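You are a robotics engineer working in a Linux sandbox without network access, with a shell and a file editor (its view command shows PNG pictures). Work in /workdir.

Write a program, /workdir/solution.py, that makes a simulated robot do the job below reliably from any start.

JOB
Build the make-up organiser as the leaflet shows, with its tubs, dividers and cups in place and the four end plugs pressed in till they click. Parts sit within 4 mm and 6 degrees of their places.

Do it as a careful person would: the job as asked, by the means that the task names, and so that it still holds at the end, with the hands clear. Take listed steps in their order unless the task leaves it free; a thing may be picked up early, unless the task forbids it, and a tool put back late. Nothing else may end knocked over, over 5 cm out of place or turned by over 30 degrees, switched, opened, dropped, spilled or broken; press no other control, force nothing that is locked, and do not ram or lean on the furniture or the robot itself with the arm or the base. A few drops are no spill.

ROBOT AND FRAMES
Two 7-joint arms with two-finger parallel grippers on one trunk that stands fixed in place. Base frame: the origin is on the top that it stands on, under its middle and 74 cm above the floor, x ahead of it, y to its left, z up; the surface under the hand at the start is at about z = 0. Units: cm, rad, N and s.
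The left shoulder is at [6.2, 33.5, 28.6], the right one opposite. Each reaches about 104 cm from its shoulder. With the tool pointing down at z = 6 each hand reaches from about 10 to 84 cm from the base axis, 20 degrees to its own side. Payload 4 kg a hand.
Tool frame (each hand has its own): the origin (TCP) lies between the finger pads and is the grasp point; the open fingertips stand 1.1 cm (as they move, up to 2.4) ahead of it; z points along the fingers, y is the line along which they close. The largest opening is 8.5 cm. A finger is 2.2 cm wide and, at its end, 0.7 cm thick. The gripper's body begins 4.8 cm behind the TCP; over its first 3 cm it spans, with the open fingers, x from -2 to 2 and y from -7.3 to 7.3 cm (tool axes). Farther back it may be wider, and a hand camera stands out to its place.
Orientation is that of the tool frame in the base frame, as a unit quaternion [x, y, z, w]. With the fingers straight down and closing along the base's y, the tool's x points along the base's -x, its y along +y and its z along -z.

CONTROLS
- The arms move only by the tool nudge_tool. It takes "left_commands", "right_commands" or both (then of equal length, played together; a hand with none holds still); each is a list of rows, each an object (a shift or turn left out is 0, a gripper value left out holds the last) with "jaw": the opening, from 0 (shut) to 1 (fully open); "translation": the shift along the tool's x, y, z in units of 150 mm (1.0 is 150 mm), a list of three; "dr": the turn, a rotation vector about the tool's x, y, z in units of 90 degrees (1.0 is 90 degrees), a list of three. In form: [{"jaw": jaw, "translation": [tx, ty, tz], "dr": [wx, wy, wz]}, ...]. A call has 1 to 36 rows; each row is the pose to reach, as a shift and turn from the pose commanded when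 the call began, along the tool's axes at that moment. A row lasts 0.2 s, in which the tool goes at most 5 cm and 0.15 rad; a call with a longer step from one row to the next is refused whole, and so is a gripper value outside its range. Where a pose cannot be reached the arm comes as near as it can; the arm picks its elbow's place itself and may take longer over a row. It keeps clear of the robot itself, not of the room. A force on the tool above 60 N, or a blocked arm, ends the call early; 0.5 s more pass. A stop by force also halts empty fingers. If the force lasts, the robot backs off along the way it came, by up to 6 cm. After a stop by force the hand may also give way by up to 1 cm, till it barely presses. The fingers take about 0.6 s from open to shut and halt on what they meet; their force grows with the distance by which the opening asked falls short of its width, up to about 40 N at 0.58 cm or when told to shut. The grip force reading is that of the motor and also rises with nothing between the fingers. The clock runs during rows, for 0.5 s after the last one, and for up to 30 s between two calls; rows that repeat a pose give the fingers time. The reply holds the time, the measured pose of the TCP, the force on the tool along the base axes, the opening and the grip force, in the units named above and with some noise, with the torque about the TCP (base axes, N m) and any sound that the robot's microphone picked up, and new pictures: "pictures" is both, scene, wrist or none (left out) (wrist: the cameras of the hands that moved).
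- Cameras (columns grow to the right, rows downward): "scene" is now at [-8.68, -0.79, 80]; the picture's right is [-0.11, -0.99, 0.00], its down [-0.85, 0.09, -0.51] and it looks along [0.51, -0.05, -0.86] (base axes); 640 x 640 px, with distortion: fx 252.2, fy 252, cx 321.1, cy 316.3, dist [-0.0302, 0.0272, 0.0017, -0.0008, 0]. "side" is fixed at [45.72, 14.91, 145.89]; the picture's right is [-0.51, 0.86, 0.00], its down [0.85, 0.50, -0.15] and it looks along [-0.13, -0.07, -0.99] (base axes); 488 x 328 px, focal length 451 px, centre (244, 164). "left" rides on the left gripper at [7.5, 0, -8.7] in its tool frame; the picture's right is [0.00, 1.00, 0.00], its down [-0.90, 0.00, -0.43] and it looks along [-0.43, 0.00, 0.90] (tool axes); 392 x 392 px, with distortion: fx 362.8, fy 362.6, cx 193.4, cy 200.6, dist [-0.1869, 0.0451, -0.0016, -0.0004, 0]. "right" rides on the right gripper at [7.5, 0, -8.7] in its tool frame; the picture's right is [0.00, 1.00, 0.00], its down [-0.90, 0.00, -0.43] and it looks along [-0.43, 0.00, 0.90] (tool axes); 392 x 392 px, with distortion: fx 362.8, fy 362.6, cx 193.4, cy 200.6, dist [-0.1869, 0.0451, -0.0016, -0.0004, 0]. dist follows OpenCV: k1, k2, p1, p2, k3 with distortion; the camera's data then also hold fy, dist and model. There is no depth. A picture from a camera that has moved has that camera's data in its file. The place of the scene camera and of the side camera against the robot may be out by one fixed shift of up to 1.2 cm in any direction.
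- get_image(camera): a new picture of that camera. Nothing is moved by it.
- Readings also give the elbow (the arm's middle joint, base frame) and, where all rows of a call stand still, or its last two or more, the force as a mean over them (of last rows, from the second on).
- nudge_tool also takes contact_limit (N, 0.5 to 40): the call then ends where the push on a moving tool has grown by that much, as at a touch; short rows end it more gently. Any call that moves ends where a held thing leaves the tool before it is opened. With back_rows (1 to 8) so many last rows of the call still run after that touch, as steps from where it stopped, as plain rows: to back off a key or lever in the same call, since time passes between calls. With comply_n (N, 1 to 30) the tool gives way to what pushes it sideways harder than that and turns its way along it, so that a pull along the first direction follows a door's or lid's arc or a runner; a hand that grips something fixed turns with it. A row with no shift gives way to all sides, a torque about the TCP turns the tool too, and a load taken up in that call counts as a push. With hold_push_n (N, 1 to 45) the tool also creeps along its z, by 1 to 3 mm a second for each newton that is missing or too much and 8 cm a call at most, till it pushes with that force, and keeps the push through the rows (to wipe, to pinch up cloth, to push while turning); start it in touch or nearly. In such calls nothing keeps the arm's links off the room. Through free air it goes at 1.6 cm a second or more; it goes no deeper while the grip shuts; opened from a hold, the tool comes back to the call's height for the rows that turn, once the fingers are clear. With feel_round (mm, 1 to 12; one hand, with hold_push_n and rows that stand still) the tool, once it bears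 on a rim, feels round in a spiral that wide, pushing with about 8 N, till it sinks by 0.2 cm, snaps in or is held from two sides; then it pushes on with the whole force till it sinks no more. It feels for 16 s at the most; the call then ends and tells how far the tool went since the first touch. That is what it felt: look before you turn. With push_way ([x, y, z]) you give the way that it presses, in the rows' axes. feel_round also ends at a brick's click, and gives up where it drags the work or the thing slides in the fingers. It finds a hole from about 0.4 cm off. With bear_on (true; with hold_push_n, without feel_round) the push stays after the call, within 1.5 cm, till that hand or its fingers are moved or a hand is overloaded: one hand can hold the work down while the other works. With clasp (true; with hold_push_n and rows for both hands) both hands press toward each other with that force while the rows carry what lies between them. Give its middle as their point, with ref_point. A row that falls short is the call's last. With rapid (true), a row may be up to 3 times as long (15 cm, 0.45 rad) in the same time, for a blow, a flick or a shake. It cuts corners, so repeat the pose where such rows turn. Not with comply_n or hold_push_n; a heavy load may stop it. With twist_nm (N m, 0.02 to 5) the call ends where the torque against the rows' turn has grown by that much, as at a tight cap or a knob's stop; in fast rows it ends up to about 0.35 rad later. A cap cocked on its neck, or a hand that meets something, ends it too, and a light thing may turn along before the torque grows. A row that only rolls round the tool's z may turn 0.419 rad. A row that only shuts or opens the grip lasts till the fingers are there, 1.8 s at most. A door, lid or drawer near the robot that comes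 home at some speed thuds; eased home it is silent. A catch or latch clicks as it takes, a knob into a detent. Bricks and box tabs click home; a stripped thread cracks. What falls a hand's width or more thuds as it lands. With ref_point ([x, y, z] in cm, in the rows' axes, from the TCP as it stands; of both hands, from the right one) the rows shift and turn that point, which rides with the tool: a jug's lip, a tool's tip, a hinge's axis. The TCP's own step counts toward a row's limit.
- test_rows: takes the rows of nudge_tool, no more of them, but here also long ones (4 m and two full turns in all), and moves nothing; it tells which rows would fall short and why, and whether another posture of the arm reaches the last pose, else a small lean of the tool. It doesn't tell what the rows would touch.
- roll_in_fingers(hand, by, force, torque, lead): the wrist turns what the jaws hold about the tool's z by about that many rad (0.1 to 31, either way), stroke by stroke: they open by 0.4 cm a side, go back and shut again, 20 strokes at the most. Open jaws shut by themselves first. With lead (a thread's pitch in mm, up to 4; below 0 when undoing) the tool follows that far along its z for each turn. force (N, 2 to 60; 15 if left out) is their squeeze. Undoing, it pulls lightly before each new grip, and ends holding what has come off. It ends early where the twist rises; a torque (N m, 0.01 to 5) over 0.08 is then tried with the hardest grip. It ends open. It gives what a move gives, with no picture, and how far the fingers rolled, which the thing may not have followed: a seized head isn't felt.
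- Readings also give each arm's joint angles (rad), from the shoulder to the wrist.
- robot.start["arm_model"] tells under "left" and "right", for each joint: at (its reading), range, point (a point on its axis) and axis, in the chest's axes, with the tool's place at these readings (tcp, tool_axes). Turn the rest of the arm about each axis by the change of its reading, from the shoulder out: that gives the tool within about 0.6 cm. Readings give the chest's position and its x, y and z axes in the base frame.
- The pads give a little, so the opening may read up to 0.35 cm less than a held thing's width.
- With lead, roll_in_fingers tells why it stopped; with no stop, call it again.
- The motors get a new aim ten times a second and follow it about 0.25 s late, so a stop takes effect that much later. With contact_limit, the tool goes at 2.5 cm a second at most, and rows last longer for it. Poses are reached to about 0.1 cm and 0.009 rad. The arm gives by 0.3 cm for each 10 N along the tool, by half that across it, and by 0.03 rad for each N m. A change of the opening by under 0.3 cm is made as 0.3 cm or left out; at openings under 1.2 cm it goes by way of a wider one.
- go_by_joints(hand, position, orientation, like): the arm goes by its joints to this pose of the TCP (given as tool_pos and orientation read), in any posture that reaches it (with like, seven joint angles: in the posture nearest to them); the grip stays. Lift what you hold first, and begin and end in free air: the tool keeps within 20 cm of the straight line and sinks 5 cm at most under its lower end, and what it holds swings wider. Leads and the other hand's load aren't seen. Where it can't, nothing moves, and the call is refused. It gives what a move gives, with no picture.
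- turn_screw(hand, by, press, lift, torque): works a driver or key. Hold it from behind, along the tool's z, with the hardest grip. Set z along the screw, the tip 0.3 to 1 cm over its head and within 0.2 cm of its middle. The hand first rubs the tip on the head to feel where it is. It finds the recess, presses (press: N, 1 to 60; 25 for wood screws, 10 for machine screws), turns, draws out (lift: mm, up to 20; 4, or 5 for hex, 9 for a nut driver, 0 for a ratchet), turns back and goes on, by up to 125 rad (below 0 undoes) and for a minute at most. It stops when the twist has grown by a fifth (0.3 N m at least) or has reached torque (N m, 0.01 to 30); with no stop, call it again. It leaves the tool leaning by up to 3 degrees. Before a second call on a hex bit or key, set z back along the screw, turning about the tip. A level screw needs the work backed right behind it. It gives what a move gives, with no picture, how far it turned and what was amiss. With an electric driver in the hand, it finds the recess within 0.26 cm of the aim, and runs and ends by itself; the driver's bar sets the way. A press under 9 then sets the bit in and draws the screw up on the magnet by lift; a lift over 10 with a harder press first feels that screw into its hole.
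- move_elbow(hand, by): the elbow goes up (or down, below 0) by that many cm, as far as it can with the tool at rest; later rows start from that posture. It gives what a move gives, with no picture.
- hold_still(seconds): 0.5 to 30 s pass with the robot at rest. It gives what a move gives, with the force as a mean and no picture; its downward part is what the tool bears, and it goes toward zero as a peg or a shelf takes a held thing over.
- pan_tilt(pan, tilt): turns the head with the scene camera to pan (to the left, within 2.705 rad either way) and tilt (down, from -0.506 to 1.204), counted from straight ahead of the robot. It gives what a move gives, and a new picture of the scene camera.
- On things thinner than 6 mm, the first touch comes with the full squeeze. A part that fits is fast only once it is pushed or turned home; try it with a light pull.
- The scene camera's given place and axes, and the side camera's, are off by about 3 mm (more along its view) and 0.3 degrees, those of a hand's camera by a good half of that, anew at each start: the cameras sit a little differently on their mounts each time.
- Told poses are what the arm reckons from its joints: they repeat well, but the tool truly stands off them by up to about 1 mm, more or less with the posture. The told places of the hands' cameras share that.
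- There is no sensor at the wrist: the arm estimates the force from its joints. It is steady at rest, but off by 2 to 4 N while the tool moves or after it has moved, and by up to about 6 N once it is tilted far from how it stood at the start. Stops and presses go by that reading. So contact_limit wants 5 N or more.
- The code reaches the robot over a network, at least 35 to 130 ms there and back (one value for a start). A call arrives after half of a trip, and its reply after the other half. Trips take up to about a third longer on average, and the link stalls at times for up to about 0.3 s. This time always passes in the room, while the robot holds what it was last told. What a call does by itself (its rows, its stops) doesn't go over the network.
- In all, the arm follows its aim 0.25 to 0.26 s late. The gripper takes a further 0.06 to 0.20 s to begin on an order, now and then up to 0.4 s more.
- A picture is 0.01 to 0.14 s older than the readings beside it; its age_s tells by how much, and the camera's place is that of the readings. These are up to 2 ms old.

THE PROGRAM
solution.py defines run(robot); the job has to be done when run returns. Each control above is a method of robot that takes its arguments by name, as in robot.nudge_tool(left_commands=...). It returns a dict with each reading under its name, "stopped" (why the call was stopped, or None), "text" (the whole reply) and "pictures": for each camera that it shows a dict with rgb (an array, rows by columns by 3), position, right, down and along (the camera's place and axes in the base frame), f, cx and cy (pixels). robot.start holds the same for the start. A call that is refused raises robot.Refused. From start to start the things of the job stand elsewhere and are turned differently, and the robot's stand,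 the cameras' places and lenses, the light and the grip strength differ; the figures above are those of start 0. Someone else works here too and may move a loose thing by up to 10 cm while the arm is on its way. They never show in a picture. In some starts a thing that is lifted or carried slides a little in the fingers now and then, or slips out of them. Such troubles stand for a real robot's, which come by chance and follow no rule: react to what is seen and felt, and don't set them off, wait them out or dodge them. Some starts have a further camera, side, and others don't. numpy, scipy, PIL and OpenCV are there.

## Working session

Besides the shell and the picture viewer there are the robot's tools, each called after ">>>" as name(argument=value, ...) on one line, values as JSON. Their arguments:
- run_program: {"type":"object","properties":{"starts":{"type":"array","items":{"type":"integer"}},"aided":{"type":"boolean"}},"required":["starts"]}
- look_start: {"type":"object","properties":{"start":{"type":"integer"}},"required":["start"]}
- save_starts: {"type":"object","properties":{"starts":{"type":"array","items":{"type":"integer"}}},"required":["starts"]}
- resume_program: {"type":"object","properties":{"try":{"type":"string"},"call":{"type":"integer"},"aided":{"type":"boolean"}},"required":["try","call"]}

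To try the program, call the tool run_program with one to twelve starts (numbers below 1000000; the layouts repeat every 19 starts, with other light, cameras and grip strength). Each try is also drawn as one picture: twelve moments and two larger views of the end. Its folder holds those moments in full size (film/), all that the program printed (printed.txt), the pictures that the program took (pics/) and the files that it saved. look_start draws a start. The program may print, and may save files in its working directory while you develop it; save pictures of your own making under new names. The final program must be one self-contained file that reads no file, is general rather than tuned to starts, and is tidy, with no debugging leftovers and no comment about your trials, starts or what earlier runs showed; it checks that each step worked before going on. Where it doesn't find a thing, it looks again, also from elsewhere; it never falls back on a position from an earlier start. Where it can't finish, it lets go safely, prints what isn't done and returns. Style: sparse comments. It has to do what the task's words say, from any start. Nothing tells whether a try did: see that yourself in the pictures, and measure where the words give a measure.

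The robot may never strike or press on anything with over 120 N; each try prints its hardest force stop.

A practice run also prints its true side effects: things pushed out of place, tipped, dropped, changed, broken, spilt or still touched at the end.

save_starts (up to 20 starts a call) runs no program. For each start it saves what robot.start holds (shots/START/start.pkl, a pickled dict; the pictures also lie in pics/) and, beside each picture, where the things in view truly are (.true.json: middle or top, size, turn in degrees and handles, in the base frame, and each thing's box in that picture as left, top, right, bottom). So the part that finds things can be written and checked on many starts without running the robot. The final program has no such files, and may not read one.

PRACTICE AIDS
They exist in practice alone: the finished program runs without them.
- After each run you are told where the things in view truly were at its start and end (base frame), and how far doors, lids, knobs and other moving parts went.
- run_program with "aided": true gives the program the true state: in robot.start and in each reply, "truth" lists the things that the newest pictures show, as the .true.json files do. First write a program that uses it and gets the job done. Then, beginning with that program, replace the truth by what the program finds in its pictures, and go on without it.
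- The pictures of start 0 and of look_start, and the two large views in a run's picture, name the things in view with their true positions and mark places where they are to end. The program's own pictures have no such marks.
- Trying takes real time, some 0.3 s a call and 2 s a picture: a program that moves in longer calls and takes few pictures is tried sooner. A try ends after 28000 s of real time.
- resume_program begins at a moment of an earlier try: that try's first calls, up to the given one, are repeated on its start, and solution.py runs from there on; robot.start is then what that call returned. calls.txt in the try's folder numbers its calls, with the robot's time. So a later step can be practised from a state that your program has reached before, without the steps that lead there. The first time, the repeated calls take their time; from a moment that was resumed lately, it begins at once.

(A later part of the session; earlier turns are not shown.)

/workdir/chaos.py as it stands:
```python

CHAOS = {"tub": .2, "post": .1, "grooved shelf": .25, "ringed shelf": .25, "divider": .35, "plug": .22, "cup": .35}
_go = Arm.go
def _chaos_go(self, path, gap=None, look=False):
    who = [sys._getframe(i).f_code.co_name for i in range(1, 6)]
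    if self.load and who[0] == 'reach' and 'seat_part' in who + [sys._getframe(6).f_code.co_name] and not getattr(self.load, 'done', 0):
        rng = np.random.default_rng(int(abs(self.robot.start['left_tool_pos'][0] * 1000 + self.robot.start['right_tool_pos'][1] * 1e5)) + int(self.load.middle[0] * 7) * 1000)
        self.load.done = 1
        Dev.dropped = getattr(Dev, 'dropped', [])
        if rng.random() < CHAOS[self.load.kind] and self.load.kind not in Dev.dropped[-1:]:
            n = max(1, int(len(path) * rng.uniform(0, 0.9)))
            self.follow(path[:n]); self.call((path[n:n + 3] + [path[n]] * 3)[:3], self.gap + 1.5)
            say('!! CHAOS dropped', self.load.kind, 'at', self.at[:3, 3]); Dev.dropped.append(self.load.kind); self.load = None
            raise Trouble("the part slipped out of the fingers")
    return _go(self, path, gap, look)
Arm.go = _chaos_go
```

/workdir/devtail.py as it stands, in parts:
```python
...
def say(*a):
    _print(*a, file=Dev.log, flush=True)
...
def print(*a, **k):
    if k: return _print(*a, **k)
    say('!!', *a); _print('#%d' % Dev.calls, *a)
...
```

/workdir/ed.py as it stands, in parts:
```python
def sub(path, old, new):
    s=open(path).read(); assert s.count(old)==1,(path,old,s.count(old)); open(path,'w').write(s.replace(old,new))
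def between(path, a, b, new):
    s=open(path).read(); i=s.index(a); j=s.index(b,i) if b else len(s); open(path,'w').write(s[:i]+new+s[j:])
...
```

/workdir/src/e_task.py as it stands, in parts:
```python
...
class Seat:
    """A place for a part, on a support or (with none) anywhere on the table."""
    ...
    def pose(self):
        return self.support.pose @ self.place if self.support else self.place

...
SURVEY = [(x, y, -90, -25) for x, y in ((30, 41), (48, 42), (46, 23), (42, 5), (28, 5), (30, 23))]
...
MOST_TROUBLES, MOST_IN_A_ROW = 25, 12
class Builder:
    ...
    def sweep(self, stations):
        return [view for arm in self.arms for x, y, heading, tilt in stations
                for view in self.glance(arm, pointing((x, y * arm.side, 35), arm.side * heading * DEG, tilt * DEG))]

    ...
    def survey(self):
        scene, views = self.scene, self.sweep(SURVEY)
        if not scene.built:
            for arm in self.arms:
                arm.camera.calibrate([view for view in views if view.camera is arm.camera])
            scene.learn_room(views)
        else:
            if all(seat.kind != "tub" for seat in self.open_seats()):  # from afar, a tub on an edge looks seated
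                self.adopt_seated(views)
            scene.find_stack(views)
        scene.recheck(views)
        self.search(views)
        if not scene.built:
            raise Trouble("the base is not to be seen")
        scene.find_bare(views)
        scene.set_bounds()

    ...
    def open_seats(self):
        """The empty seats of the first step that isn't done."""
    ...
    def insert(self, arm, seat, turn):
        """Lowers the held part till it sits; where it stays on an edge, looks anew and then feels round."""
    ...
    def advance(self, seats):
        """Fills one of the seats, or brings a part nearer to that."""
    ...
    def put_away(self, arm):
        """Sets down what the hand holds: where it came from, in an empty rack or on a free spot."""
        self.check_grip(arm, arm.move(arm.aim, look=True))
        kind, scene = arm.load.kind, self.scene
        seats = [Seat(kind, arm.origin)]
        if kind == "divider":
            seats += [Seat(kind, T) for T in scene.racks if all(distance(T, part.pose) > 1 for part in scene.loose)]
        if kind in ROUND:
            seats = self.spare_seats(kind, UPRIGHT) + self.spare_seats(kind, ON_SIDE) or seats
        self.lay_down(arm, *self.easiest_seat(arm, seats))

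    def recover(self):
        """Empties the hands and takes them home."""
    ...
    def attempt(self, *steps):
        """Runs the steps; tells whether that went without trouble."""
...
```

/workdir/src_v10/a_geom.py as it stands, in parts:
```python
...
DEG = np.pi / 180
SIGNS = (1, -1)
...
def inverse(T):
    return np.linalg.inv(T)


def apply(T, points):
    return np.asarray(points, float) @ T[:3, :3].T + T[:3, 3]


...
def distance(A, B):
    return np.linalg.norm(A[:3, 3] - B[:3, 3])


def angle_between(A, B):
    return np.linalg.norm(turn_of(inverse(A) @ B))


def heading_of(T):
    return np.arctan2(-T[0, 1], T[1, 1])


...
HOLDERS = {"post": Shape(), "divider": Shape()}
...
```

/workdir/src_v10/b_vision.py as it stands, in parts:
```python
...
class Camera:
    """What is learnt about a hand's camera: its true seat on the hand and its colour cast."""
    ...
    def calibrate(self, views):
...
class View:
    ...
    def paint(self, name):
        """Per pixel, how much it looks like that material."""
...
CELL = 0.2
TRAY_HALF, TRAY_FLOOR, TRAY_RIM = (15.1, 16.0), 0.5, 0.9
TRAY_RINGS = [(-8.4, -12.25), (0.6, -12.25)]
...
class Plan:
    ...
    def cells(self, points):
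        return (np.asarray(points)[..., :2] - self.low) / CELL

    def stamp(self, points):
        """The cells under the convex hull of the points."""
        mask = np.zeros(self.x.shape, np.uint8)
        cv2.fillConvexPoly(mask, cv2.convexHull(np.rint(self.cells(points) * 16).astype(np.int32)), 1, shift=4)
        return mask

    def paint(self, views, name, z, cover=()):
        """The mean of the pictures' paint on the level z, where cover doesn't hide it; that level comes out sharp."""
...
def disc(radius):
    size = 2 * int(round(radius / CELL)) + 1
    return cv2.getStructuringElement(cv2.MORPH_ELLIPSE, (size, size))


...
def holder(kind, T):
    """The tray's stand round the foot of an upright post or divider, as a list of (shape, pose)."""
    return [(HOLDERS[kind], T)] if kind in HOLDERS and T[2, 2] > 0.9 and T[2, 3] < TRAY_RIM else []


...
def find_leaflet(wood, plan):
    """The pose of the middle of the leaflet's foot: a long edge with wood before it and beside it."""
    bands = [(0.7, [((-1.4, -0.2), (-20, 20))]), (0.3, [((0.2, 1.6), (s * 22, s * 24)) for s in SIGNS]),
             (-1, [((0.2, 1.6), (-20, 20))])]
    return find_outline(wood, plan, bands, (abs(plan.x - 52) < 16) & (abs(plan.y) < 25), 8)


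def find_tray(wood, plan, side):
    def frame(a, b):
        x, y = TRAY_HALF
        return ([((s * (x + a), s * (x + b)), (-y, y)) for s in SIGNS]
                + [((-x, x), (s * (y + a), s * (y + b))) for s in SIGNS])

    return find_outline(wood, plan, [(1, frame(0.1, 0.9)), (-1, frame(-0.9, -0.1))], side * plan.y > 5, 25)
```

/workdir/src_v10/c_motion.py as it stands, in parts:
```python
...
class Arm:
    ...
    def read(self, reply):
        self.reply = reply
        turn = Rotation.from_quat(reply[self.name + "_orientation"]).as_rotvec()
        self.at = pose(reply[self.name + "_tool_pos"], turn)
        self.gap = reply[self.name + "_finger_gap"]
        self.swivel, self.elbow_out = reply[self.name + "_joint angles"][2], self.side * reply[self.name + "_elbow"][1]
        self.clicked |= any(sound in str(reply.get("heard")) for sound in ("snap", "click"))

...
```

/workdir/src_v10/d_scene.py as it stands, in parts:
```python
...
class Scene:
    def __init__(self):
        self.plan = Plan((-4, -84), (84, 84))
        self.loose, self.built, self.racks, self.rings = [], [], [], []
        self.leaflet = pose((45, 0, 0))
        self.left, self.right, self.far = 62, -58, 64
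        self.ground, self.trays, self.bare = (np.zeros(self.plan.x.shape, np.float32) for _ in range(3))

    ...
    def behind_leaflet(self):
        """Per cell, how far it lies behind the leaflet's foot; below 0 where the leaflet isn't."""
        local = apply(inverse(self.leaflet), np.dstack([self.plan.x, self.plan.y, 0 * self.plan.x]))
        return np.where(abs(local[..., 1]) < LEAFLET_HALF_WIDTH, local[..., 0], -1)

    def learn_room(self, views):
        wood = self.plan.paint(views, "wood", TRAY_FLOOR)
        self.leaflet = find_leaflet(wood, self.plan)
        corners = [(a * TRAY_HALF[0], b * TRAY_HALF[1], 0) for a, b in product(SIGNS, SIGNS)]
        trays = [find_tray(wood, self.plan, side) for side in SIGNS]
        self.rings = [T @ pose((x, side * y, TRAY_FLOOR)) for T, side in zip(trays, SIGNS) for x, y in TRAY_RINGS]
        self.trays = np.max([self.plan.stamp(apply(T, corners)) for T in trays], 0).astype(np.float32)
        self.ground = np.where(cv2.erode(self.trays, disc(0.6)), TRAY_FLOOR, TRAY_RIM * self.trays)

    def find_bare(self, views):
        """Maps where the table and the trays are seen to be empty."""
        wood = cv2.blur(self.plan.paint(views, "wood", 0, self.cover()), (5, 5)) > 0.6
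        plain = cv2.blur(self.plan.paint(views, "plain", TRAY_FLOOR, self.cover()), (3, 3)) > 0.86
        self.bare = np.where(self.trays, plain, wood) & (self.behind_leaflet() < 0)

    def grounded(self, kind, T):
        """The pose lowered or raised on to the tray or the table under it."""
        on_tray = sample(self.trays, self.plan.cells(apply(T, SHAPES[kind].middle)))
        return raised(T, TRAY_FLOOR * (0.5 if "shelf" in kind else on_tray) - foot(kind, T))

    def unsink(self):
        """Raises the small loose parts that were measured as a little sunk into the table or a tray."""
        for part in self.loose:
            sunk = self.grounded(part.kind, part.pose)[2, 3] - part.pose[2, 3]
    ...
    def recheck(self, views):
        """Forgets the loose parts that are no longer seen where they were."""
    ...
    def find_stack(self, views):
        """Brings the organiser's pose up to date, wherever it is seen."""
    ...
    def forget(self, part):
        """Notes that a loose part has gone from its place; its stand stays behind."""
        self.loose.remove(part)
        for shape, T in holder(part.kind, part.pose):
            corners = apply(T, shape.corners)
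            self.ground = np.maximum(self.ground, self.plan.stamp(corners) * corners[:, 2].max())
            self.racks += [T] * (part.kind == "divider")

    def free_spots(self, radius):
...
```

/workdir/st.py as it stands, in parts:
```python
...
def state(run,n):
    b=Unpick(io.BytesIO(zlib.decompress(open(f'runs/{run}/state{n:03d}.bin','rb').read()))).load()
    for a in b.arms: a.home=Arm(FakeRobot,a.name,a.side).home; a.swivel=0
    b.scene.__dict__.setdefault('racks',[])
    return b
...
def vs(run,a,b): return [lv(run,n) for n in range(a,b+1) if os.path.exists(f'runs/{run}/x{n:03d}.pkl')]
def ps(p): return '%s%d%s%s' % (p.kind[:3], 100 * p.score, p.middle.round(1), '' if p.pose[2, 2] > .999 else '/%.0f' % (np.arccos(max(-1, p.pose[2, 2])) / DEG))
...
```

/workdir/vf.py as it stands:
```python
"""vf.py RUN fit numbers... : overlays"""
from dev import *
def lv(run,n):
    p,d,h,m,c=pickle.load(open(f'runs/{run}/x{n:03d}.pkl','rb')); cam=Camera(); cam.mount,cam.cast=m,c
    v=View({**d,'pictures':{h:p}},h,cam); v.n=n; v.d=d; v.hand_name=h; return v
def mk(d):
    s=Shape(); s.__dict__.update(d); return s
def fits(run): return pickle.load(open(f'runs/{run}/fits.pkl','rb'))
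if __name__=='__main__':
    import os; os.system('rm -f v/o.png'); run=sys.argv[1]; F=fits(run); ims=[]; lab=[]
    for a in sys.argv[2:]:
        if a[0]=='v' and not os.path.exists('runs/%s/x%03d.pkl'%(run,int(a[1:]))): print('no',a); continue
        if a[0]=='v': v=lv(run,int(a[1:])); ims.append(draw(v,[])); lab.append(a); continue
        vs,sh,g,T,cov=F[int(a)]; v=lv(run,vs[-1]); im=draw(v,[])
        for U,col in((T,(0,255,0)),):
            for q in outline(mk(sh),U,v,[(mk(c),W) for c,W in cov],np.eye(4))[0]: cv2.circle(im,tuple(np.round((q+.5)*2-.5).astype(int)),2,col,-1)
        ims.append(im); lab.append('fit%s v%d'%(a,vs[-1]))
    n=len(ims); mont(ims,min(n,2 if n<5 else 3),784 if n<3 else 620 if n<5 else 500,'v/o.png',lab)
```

```bash
cd /workdir && cat > u12.py <<'EOF'
"""repeatability of find_tray over the surveys of dev runs"""
from st import *
import re,glob,time
for run in sys.argv[1:]:
    log=open(f'runs/{run}/log.txt').read()
    spans=[(int(a),int(b)) for a,b in re.findall(r'found v(\d+)-(\d+) on None',log)]
    seen=set()
    for a,b in spans:
        V=vs(run,a,b)
        if len(V)<11 or (a,b) in seen: continue
        seen.add((a,b))
        s=Scene(); t=time.process_time(); wood=s.plan.paint(V,'wood',TRAY_FLOOR)
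        T=[find_tray(wood,s.plan,side) for side in SIGNS]
        print(run,a,b,len(V),' | '.join('%.2f %.2f %.0f'%(U[0,3],U[1,3],heading_of(U)/DEG) for U in T),'%.1fs'%(time.process_time()-t),flush=True)
EOF
grep -n "^CELL\|CELL =" src/*.py; ls runs | grep -v "^05[01]\|^04[15]" | while read r; do [ -f runs/$r/log.txt ] && n=$(grep -c "^== recover" runs/$r/log.txt) && [ $n -gt 2 ] && ls runs/$r | grep -q '^x' && echo -n "$r "; done; echo; python u12.py 046_start88 046_start91 046_start98 052_start108 053_start108
```

```text
src/b_vision.py:253:CELL = 0.2
014_start0 014_start10 014_start2 014_start3 014_start4 014_start5 014_start6 014_start8 014_start9 015_start1 015_start11 015_start12 015_start13 015_start14 015_start15 015_start16 015_start17 015_start18 015_start7 017_start7 019_start19 019_start20 019_start21 019_start22 019_start23 019_start24 019_start25 019_start26 019_start27 019_start28 019_start29 019_start36 024_start22 028_start25 030_start26 031_start30 031_start31 031_start33 031_start34 031_start35 031_start37 031_start38 031_start39 031_start40 034_start45 034_start46 034_start47 034_start48 034_start51 036_start69 042_start84 046_start88 047_start98 052_start108 053_start108 
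046_start88 9 23 12 31.80 35.60 1 | 30.40 -25.60 -4 1.7s
046_start88 243 258 12 31.80 35.40 1 | 30.60 -25.80 -4 1.6s
046_start91 8 22 12 33.40 42.60 -0 | 32.00 -23.40 -3 1.5s
046_start98 10 24 12 33.60 32.40 -0 | 31.80 -29.20 -0 1.5s
052_start108 220 237 12 38.60 37.60 -0 | 36.00 -26.00 -8 1.6s
052_start108 299 313 12 38.60 37.60 -0 | 36.00 -25.80 -8 1.5s
052_start108 333 349 12 38.60 37.60 -0 | 36.00 -26.00 -8 1.6s
052_start108 354 371 12 38.60 37.60 -0 | 36.00 -26.00 -8 1.6s
052_start108 376 391 12 38.60 37.60 -0 | 36.00 -26.00 -8 1.6s
052_start108 396 412 12 38.60 37.60 -0 | 36.00 -26.00 -8 1.6s
052_start108 417 432 12 38.60 37.60 -0 | 36.00 -26.00 -8 1.8s
052_start108 437 453 12 38.60 37.60 -0 | 36.00 -26.00 -8 1.6s
053_start108 220 235 12 38.60 37.60 -0 | 36.00 -26.00 -8 1.5s
053_start108 299 315 12 37.60 36.00 -0 | 36.00 -26.00 -8 1.6s
053_start108 341 355 12 37.60 36.00 -0 | 36.00 -26.00 -8 1.6s
053_start108 381 396 12 37.60 36.00 -0 | 36.00 -26.00 -8 1.6s
053_start108 423 437 12 37.60 36.00 -0 | 36.00 -26.00 -8 1.6s
053_start108 465 481 12 37.60 36.00 -0 | 36.00 -26.00 -8 1.6s
053_start108 507 521 12 37.60 36.00 -0 | 36.00 -26.00 -8 1.7s
053_start108 547 561 12 37.60 36.00 -0 | 36.00 -26.00 -8 1.6s
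```

```bash
cd /workdir && timeout 550 python u12.py 019_start19 019_start20 019_start21 019_start22 019_start23 019_start24 019_start25 019_start26 019_start27 019_start28 019_start29 019_start36 031_start30 031_start31 031_start33 031_start34 031_start35 031_start37 031_start38 031_start39 031_start40 034_start45 034_start46 034_start47 034_start48 034_start51 036_start69 042_start84 2>&1 | awk '{k=$1; if(!(k in a)){a[k]=$0; x[k]=$5;y[k]=$6;h[k]=$7;X[k]=$9;Y[k]=$10;H[k]=$11; n[k]=0} else {n[k]++; d=sqrt(($5-x[k])^2+($6-y[k])^2); D=sqrt(($9-X[k])^2+($10-Y[k])^2); e=$7-h[k]; E=$11-H[k]; printf "%s %s: %.1f/%d %.1f/%d\n",k,$2,d,e,D,E}}' | paste - - - | column -t | cut -c1-170
```

```text
bash: column: command not found
```

```bash
cd /workdir && cat ed.py; cat mk.py; cat u11.py; grep -n "learn_room\|rings\|racks" devtail.py dev.py
```

```text
def sub(path, old, new):
    s=open(path).read(); assert s.count(old)==1,(path,old,s.count(old)); open(path,'w').write(s.replace(old,new))
def between(path, a, b, new):
    s=open(path).read(); i=s.index(a); j=s.index(b,i) if b else len(s); open(path,'w').write(s[:i]+new+s[j:])
A,B,C,D,E=('/workdir/src/'+f for f in('a_geom.py','b_vision.py','c_motion.py','d_scene.py','e_task.py'))
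"""mk.py [final] | [RUN CALL [experiment.py]]"""
import sys,glob,base64
src=''.join(open(f).read() for f in sorted(glob.glob('/workdir/src/*.py')))
if sys.argv[1:]!=['final']:
    res=None; extra=''
    if sys.argv[1:]==['chaos']: sys.argv[1:]=[]; extra=open('/workdir/chaos.py').read()
    if sys.argv[1:]: res=(int(sys.argv[2]),base64.b64encode(open('/workdir/runs/%s/state%03d.bin'%(sys.argv[1],int(sys.argv[2])),'rb').read()).decode())
    src+=open('/workdir/devtail.py').read()+'\nRESUME = %r\n'%(res,)
    if sys.argv[3:]: src+=open(sys.argv[3]).read()
    src+=extra
compile(src,'solution.py','exec')
open('/workdir/solution.py','w').write(src)
from st import *
for n in (277,328):
    b=state('052_start108',n); sc=b.scene; sc.unsink()
    part=[p for p in sc.loose if p.kind=='divider'][0]; print(ps(part)); print(part.corners[:4])
    arm=b.arms[0]; terrain=b.terrain(arm,part)
    width,inside,_,sites=PINCHES['divider']
    for share in (1,.5,0,-.5):
      for play in (1.3,.65):
        row=[]
        for skew in np.arange(-30,31,15)*DEG:
            tips=[]
            for (site,axis),sign in product(sites,SIGNS):
                at,(x,y,slope)=apply(part.pose,site),part.pose[:3,:3]@axis*sign
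                roll=np.arcsin(slope); low=abs(np.sin(roll*(1-share)))*width/2
                frame=pose(at,(0,0,np.arctan2(-x,y)+skew))@pose(turn=share*roll*X_AXIS)@pose((0,0,-low))
                tips+=[frame@pointing((0,0,0),0,t) for t in np.r_[TILTS,STEEP_TILTS[:4]]]
            ends=[pose((s*(FINGER_HALF-inside),0,inside-fingertip(width))) for s in (0,1,-1)]
            tools=np.array([t@e for t,e in product(tips,ends)])
            opening=width/np.cos(skew)+2*FINGER_HALF*abs(np.tan(skew))+play
            c=strain(tools,arm,terrain,hand_points(opening),.5); row.append(int(np.isfinite(c).sum()))
        print(share,play,row)
    h=terrain.levels[0]; ys,xs=slice(int((18+84)/.2),int((42+84)/.2)),slice(int((18+4)/.2),int((46+4)/.2))
    im=cv2.cvtColor((np.clip(h,0,3)*80).astype(np.uint8),cv2.COLOR_GRAY2BGR)
    im[sc.plan.stamp(part.corners)>0,2]=255
    cv2.imwrite('v/h%d.png'%n,cv2.resize(im[ys,xs],None,fx=4,fy=4,interpolation=0))
devtail.py:101:            b.scene.__dict__.setdefault('racks', []); b.scene.__dict__.setdefault('rings', [])
```

```bash
cd /workdir && timeout 570 python u12.py 019_start19 019_start20 019_start21 019_start22 019_start23 019_start24 019_start25 019_start26 019_start27 019_start28 019_start29 019_start36 031_start30 031_start31 031_start33 031_start34 031_start35 031_start37 031_start38 031_start39 031_start40 034_start45 034_start46 034_start47 034_start48 034_start51 036_start69 042_start84 > v/trays.txt 2>&1; awk '{k=$1; if(!(k in a)){a[k]=$0; x[k]=$5;y[k]=$6;h[k]=$7;X[k]=$9;Y[k]=$10;H[k]=$11; printf "\n%s:",k} else {d=sqrt(($5-x[k])^2+($6-y[k])^2); D=sqrt(($9-X[k])^2+($10-Y[k])^2); e=$7-h[k]; E=$11-H[k]; printf " [%.1f/%d %.1f/%d]",d,e,D,E}}' v/trays.txt | cut -c1-220; sed -n 85,125p devtail.py
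```

```text
019_start19: [0.3/0 0.0/1] [0.3/0 0.3/1]
019_start20: [0.3/0 0.3/0] [0.3/0 0.3/0]
019_start21: [0.2/0 0.0/0] [0.2/0 0.0/0] [0.0/0 0.0/0] [0.0/0 0.0/0] [0.0/0 0.0/0]
019_start22: [0.2/0 0.0/0] [0.2/0 0.0/0] [0.2/0 0.0/0] [0.2/0 0.0/0] [0.2/0 0.0/0]
019_start23: [0.0/1 0.3/0] [0.0/1 0.4/0] [0.2/1 0.3/0] [0.0/1 0.4/0] [0.0/1 0.3/0] [0.0/1 0.4/0] [0.0/1 0.3/0] [0.0/1 0.4/0] [0.3/1 0.3/0] [0.0/1 0.4/0] [0.0/1 0.3/0] [0.0/1 0.4/0]
019_start24: [0.4/1 0.2/0] [0.2/1 0.3/0] [0.2/1 0.3/0]
019_start25: [0.0/0 0.2/0] [0.0/1 0.2/0] [0.2/0 0.2/0] [0.2/1 0.2/0] [0.0/0 0.2/0]
019_start26: [0.2/0 0.0/0] [0.2/0 0.0/0] [0.2/0 0.0/0] [0.2/0 0.0/0]
019_start27: [0.2/0 0.3/0] [0.0/0 0.2/0] [0.2/0 0.6/0] [0.0/0 0.2/0] [0.2/0 0.6/0] [0.0/0 0.2/0] [0.2/0 0.6/0] [0.0/0 0.0/0] [0.2/0 0.6/0] [0.0/0 0.2/0] [0.2/0 0.6/0]
019_start28: [0.3/0 0.3/0] [0.4/0 0.2/0]
019_start29: [0.2/0 0.0/0] [0.2/0 0.0/0] [0.2/0 0.2/0] [0.2/0 0.3/1] [0.2/0 0.3/1] [0.2/0 0.2/1] [0.2/0 0.3/1] [0.2/0 0.3/1] [0.2/0 0.3/1]
019_start36: [0.3/0 0.2/0] [0.3/0 0.2/0] [0.2/0 0.2/0] [0.2/0 0.2/0] [0.2/0 0.2/0]
031_start30: [0.2/0 0.0/0] [0.2/0 0.0/0]
031_start31: [0.2/0 0.4/-1]
031_start33: [0.0/0 0.0/0] [0.0/0 0.0/0] [0.0/0 0.0/0] [0.0/0 0.0/0] [0.0/0 0.0/0]
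031_start34: [0.2/0 0.0/0] [0.4/0 0.2/0] [0.4/0 0.2/0] [0.4/0 0.2/0]
031_start35: [0.2/0 0.2/0] [0.2/0 0.0/0] [0.2/0 0.0/0]
031_start37: [0.2/0 0.2/-1]
031_start38: [0.2/1 0.2/-1]
031_start39: [0.0/0 0.2/0] [0.0/0 0.2/0] [0.0/0 0.0/0]
031_start40: [0.3/1 0.2/0]
034_start45: [49.2/0 0.0/0]
034_start46: [0.2/0 0.3/0] [0.2/0 0.2/0]
034_start47: [0.0/0 0.2/0]
034_start48: [0.3/0 0.2/1]
034_start51: [0.2/0 0.0/0] [0.0/0 0.0/0]
036_start69: [0.0/0 0.3/-1]
042_start84: [0.4/0 0.0/0] [0.3/0 0.0/0] [0.3/0 0.2/0]
def print(*a, **k):
    if k: return _print(*a, **k)
    say('!!', *a); _print('#%d' % Dev.calls, *a)
def resume(b):
    b.troubles = b.in_a_row = 0
    if not b.scene.built or globals().get('RESURVEY') or not b.attempt(b.work):
        while b.in_a_row < 3 and not b.attempt(b.recover, b.survey, b.work): pass
    b.attempt(b.recover); print('built', len(b.scene.built))
_run = run
def run(robot):
    Dev.robot = Spy(robot); Dev.t0 = time.time()
    try:
        if RESUME:
            Dev.calls = RESUME[0]
            b = Unpick(io.BytesIO(zlib.decompress(base64.b64decode(RESUME[1])))).load()
            for a in b.arms: a.read(Dev.robot.start); a.home = Arm(Dev.robot, a.name, a.side).home
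            b.scene.__dict__.setdefault('racks', []); b.scene.__dict__.setdefault('rings', [])
            for p in b.scene.parts: p.__dict__.setdefault('pressed', p.__dict__.setdefault('clicked', p in b.scene.built))
            (globals().get('experiment') or resume)(b)
        else:
            _run(Dev.robot)
    except Exception:
        say(traceback.format_exc()); _print(traceback.format_exc()[-200:])
    pickle.dump(Dev.fits, open('fits.pkl', 'wb')); pickle.dump(Dev.errs, open('errs.pkl', 'wb'))
    print('calls', Dev.calls, 'real %.0f s' % (time.time() - Dev.t0))
```

```bash
cd /workdir && grep "034_start45" v/trays.txt; awk '{print $1,$5,$6,$7,$9,$10,$11}' v/trays.txt | sort -u -k1,1 | awk '{printf "%s %s %s %s / %s %s %s\n",$1,$2,$3,$4,$5,$6,$7}' | paste - - ; cat > u13.py <<'EOF'
from st import *
import re
run=sys.argv[1]
log=open(f'runs/{run}/log.txt').read(); ims=[]
for a,b in sorted(set((int(a),int(b)) for a,b in re.findall(r'found v(\d+)-(\d+) on None',log))):
    V=vs(run,a,b)
    if len(V)<11: continue
    s=Scene(); wood=s.plan.paint(V,'wood',TRAY_FLOOR)
    im=cv2.cvtColor((wood*255).clip(0,255).astype(np.uint8),cv2.COLOR_GRAY2BGR)
    for side in SIGNS:
        T=find_tray(wood,s.plan,side)
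        c=s.plan.cells(apply(T,[(x*TRAY_HALF[0],y*TRAY_HALF[1],0) for x,y in ((1,1),(1,-1),(-1,-1),(-1,1))]))
        cv2.polylines(im,[c.astype(np.int32)],True,(0,0,255),1)
    ims.append(im)
cv2.imwrite('v/o.png',np.hstack(ims))
EOF
python u13.py 034_start45
```

```text
034_start45 8 22 12 70.20 5.00 -0 | 36.40 -23.00 -7 2.1s
034_start45 381 396 12 38.40 42.60 -0 | 36.40 -23.00 -7 2.2s
019_start19 37.60 22.20 1 / 37.60 -36.00 -4	019_start20 33.60 42.40 -0 / 33.40 -21.60 -0
019_start21 30.00 43.00 -1 / 29.00 -21.40 -1	019_start22 33.20 32.80 -0 / 31.80 -29.20 -0
019_start23 31.60 30.40 -1 / 32.00 -31.80 2	019_start24 38.40 36.40 -0 / 37.40 -28.00 -3
019_start25 27.60 36.80 -3 / 28.40 -26.80 -0	019_start26 38.60 42.80 -0 / 36.40 -22.80 -7
019_start27 28.40 27.40 -0 / 28.60 -36.60 -0	019_start28 33.80 37.40 -0 / 33.60 -26.60 -0
019_start29 30.20 32.00 -1 / 32.40 -30.60 -3	019_start36 32.20 40.80 3 / 31.80 -21.60 1
031_start30 29.00 32.20 5 / 32.20 -33.40 -0	031_start31 32.20 35.60 1 / 31.00 -25.80 -3
031_start33 38.40 37.60 -0 / 37.20 -25.40 -5	031_start34 33.00 42.80 -0 / 31.80 -23.40 -3
031_start35 35.40 27.00 -1 / 38.40 -36.80 -0	031_start37 33.40 37.20 -0 / 31.00 -27.40 -1
031_start38 37.80 22.60 -0 / 37.60 -36.20 -3	031_start39 33.60 42.60 -0 / 33.60 -21.80 -0
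031_start40 30.40 42.60 -1 / 29.40 -21.40 -1	034_start45 70.20 5.00 -0 / 36.40 -23.00 -7
034_start46 28.20 27.60 -0 / 28.40 -36.60 -0	034_start47 33.40 37.40 -0 / 33.60 -26.60 -0
034_start48 30.00 32.60 -1 / 32.60 -30.40 -3	034_start51 38.20 37.60 -0 / 35.80 -25.80 -8
036_start69 32.00 35.40 -0 / 30.80 -26.00 -3	042_start84 28.60 27.40 -0 / 28.40 -36.40 -0
```

View /workdir/v/o.png

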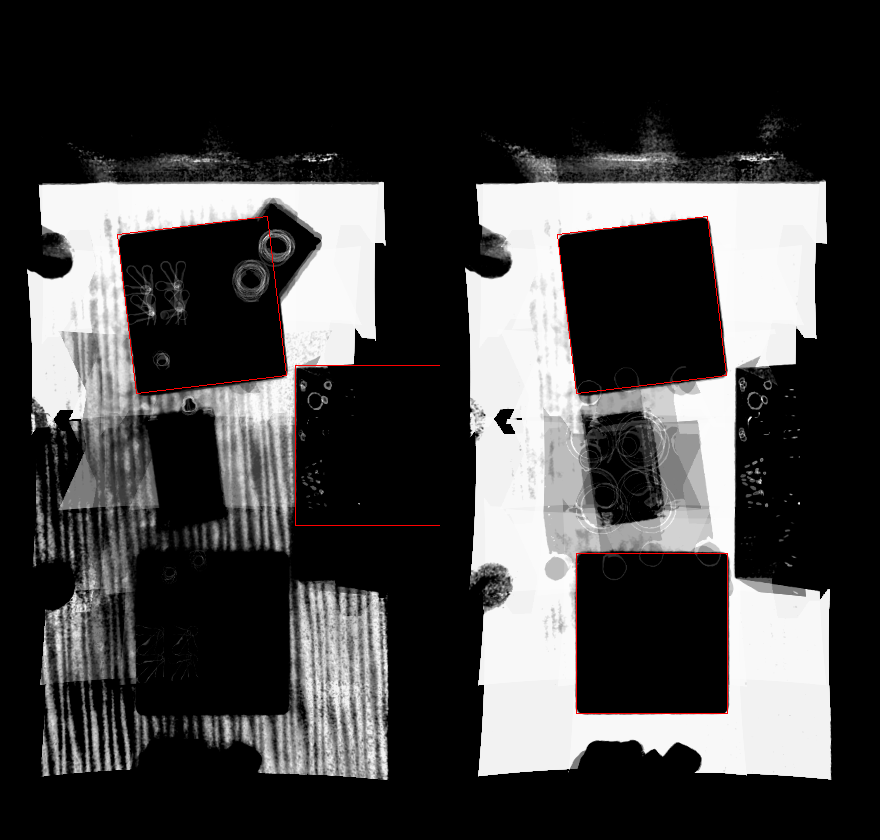

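```bash
cd /workdir && cat > u14.py <<'EOF'
from st import *
import glob
f=sorted(glob.glob('runs/034_start45/state*.bin'))[1]; b=state('034_start45',int(f[-7:-4])); s=b.scene
m=(s.trays>0)&(s.plan.y>0); print(f,s.plan.x[m].mean(),s.plan.y[m].mean())
EOF
python u14.py
cat > e1.py <<'EOF'
from ed import *
sub(B,'''def find_tray(wood, plan, side):''','''def find_tray(wood, plan, allowed):''')
sub(B,'''(-1, frame(-0.9, -0.1))], side * plan.y > 5, 25)''','''(-1, frame(-0.9, -0.1))], allowed, 25)''')
sub(D,'''        self.loose, self.built, self.racks, self.rings = [], [], [], []
''','''        self.loose, self.built, self.stands, self.rings, self.tray_poses = [], [], [], [], {}
''')
between(D,'''    def learn_room(self, views):''','''    def find_bare''','''    def learn_room(self, views):
        """Finds the leaflet and the trays; the empty stands go along with a tray that has been shifted."""
        wood = self.plan.paint(views, "wood", TRAY_FLOOR)
        if not self.built:
            self.leaflet, self.tray_poses = find_leaflet(wood, self.plan), {}
        for side in SIGNS:
            seen = find_tray(wood, self.plan, (side * self.plan.y > 5) & (self.behind_leaflet() < 0))
            known = self.tray_poses.setdefault(side, seen)
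            if distance(seen, known) < 12 and (distance(seen, known) > 0.7 or angle_between(seen, known) > 2.5 * DEG):
                self.tray_poses[side], change = seen, seen @ inverse(known)
                self.stands = [(kind, change @ T if side * T[1, 3] > 0 else T) for kind, T in self.stands]
        self.map_ground()

    def map_ground(self):
        trays, corners = self.tray_poses, [(a * TRAY_HALF[0], b * TRAY_HALF[1], 0) for a, b in product(SIGNS, SIGNS)]
        self.rings = [T @ pose((x, side * y, TRAY_FLOOR)) for side, T in trays.items() for x, y in TRAY_RINGS]
        self.trays = np.max([self.plan.stamp(apply(T, corners)) for T in trays.values()], 0).astype(np.float32)
        self.ground = np.where(cv2.erode(self.trays, disc(0.6)), TRAY_FLOOR, TRAY_RIM * self.trays)
        for kind, T in self.stands:
            corners = apply(T, HOLDERS[kind].corners)
            self.ground = np.maximum(self.ground, self.plan.stamp(corners) * corners[:, 2].max())

''')
sub(D,'''        for shape, T in holder(part.kind, part.pose):
            corners = apply(T, shape.corners)
            self.ground = np.maximum(self.ground, self.plan.stamp(corners) * corners[:, 2].max())
            self.racks += [T] * (part.kind == "divider")
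''','''        if holder(part.kind, part.pose):
            self.stands.append((part.kind, part.pose))
            self.map_ground()
''')
sub(E,'''            seats += [Seat(kind, T) for T in scene.racks if all(distance(T, part.pose) > 1 for part in scene.loose)]
''','''            seats += [Seat(kind, T) for stand, T in scene.stands
                      if stand == kind and all(distance(T, part.pose) > 1 for part in scene.loose)]
''')
sub(E,'''            scene.learn_room(views)
        else:
''','''        else:
''')
sub(E,'''            scene.find_stack(views)
        scene.recheck(views)
''','''            scene.find_stack(views)
        scene.learn_room(views)
        scene.recheck(views)
''')
EOF
python e1.py && awk 'length>120' src/*.py; grep -n "def survey" -A20 src/e_task.py; python - <<'EOF'
import sys; sys.path.insert(0,'/workdir')
import os; os.chdir('/workdir')
from st import *
b=state('034_start51',194); s=b.scene
print([T[:3,3].round(1) for T in s.racks]); print([ps(p) for p in s.loose])
n,lab,stats,cen=cv2.connectedComponentsWithStats((s.ground>1.2).astype(np.uint8))
print(cen[1:]*CELL+s.plan.low, stats[1:,4])
EOF
cat dev.py | head -20
```

```text
runs/034_start45/state079.bin 38.500000000000036 42.40000000000179
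317:    def survey(self):
318-        scene, views = self.scene, self.sweep(SURVEY)
319-        if not scene.built:
320-            for arm in self.arms:
321-                arm.camera.calibrate([view for view in views if view.camera is arm.camera])
322-        else:
323-            if all(seat.kind != "tub" for seat in self.open_seats()):  # from afar, a tub on an edge looks seated
324-                self.adopt_seated(views)
325-            scene.find_stack(views)
326-        scene.learn_room(views)
327-        scene.recheck(views)
328-        self.search(views)
329-        if not scene.built:
330-            raise Trouble("the base is not to be seen")
331-        scene.find_bare(views)
332-        scene.set_bounds()
333-
334-    def locate(self, part, views, shift, enough=0.37):
335-        """Measures a loose part anew and checks that the latest view still has it; returns the score."""
336-        seen = self.scene.examine(part.kind, part.pose, views, shift, but=part)
337-        cover = self.scene.cover(part)
[]
['rin77[ 45.7 -38.3   1.9]', 'cup79[48.3 25.4  3.5]', 'cup73[ 44.4 -15.1   3.5]', 'pos71[ 30.7 -29.6   4.8]', 'pos70[28.  37.4  4.8]', 'pos69[28.  42.2  4.8]', 'pos68[ 25.1 -28.9   4.8]', 'plu86[33.  19.7  1.3]', 'plu77[ 23.8 -13.4   1.8]', 'plu83[22.7 25.9  1.3]', 'plu81[36.6 -8.9  1.3]', 'div62[31.  31.5  2.6]', 'div61[ 29.4 -18.9   2.6]']
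[[ 31.42 -24.99]
 [ 25.88 -24.19]
 [ 33.7   37.3 ]
 [ 33.73  42.15]] [131 128 124 125]
import glob,pickle,sys,time,json,re
exec(''.join(open(f).read() for f in sorted(glob.glob('/workdir/src/*.py'))))
from mont import mont
np.set_printoptions(precision=2,suppress=True,linewidth=200)
def rdir(s): return 'runs/005_start0' if s==0 else ('runs/006_start%d'%s if s<10 else 'runs/007_start%d'%s)
def loadviews(pat,cams=None):
    cams=cams or {'left':Camera(),'right':Camera()}; vs=[]
    for f in sorted(glob.glob(pat)):
        p,d,h=pickle.load(open(f,'rb'))[:3]; v=View({**d,'pictures':{h:p}},h,cams[h]); v.name=h; vs.append(v)
    return vs,cams
def survey(s):
    vs,cams=loadviews(rdir(s)+'/x*.pkl')
    for h in cams: cams[h].calibrate([v for v in vs if v.name==h])
    return vs,cams
def draw(v,items,Z=2,gamma=.7):
    im=cv2.resize((255*(v.rgb[...,::-1]/255)**gamma).astype(np.uint8),None,fx=Z,fy=Z,interpolation=cv2.INTER_CUBIC)
    for k,(sh,T) in enumerate(items):
        px,n,_=outline(sh,T,v,[c for j,c in enumerate(items) if j!=k],np.eye(4))
        for a in px: cv2.circle(im,tuple(np.round((a+.5)*Z-.5).astype(int)),1,(0,255,0),-1)
    return im
```

```bash
cd /workdir && cat > ex9.py <<'EOF'
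def experiment(b):
    for a in b.arms: a.aim = a.at; a.camera = Camera(); a.load = None; say('at', a.at[:3, 3], a.gap)
    if any(.1 < a.gap < 4.5 for a in b.arms): return
    b.troubles = b.in_a_row = 0
    s = b.scene
    s.stands = [('post', pose((x, y, .5))) for x, y in ((31.42, -24.99), (25.88, -24.19), (33.7, 37.3), (33.73, 42.15))]
    s.tray_poses = {}
    b.recover(); views = b.sweep(SURVEY)
    for a in b.arms: a.camera.calibrate([v for v in views if v.camera is a.camera])
    s.learn_room(views)
    def dividers():
        say('trays', [T[:2, 3].round(1) for T in s.tray_poses.values()])
        while b.open_seats()[0].kind == 'divider': b.advance(b.open_seats())
    while b.in_a_row < MOST_IN_A_ROW and not b.attempt(b.recover, b.survey, dividers): pass
    b.attempt(b.recover); print('built', len(b.scene.built))
EOF
python mk.py 034_start51 194 ex9.py
```

```text
(no output)
```

>>> resume_program(try="051_start108", call=306)

```text
start 108: the program ran to its end; ended at 1434 s after 232 calls; force stops 0; side effects: none; picture: runs/054_start108/film.png
truly, at the start (base frame, cm): rack base middle [44.3, 7.8, 1.3], turned -83.0 degrees; grooved shelf middle [52.1, 40.4, 2.0], turned -93.0 degrees; ringed shelf middle [45.9, -38.4, 2.0], turned -2.0 degrees; rack post middle [28.2, 37.3, 4.8], turned -90.0 degrees; rack post middle [28.2, 42.1, 4.8], turned -90.0 degrees; rack post middle [33.8, 37.3, 4.8], turned -90.0 degrees; rack post middle [33.8, 42.1, 4.8], turned -90.0 degrees; little tub middle [31.0, 48.7, 2.5], turned -90.0 degrees; brush cup middle [48.5, 25.3, 3.5], turned -90.0 degrees; shelf divider middle [31.0, 31.5, 2.6], turned -90.0 degrees; rack post middle [25.9, -24.3, 4.8], turned -98.0 degrees; rack post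 middle [25.3, -29.0, 4.8], turned -98.0 degrees; rack post middle [31.5, -25.0, 4.8], turned -98.0 degrees; rack post middle [30.8, -29.8, 4.8], turned -98.0 degrees; little tub middle [27.2, -35.9, 2.5], turned -98.0 degrees; brush cup middle [44.6, -15.1, 3.5], turned 73.0 degrees
truly, at the end (base frame, cm): rack base middle [44.3, 7.7, 1.3], turned -82.0 degrees; grooved shelf middle [44.3, 7.7, 9.6], turned -82.0 degrees; ringed shelf middle [45.9, -38.4, 2.0], turned -2.0 degrees; rack post middle [50.8, -1.4, 5.1], turned 55.0 degrees; rack post middle [28.1, 42.0, 4.8], turned -90.0 degrees; rack post middle [48.2, 18.1, 5.1], turned -81.0 degrees; rack post middle [40.3, -2.8, 5.1], turned 158.0 degrees; little tub middle [43.8, 11.7, 2.8], turned 98.0 degrees; brush cup middle [48.4, 25.2, 3.5], turned -90.0 degrees; shelf divider middle [44.8, 4.3, 11.8], turned -83.0 degrees; rack post middle [25.9, -24.3, 4.8], turned -98.0 degrees; rack post middle [25.3, -29.0, 4.8], turned -98.0 degrees; rack post middle [30.8, -29.8, 4.8], turned -98.0 degrees; little tub middle [44.9, 3.5, 2.8], turned -82.0 degrees; brush cup middle [44.6, -15.1, 3.5], turned 73.0 degrees; shelf divider middle [43.8, 11.1, 11.8], turned 98.0 degrees
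#292 Trouble: the fingers missed the divider.
#340 Trouble: the left arm was held up: out of reach.
#343 Trouble: the left arm was held up: out of reach.
#346 Trouble: the left arm was held up: out of reach.
#349 Trouble: the left arm was held up: out of reach.
#352 Trouble: the left arm was held up: out of reach.
#357 Trouble: the left arm was held up: out of reach.
#390 Trouble: the part slipped out of the fingers.
#426 built 10
#426 calls 426 real 620 s
```

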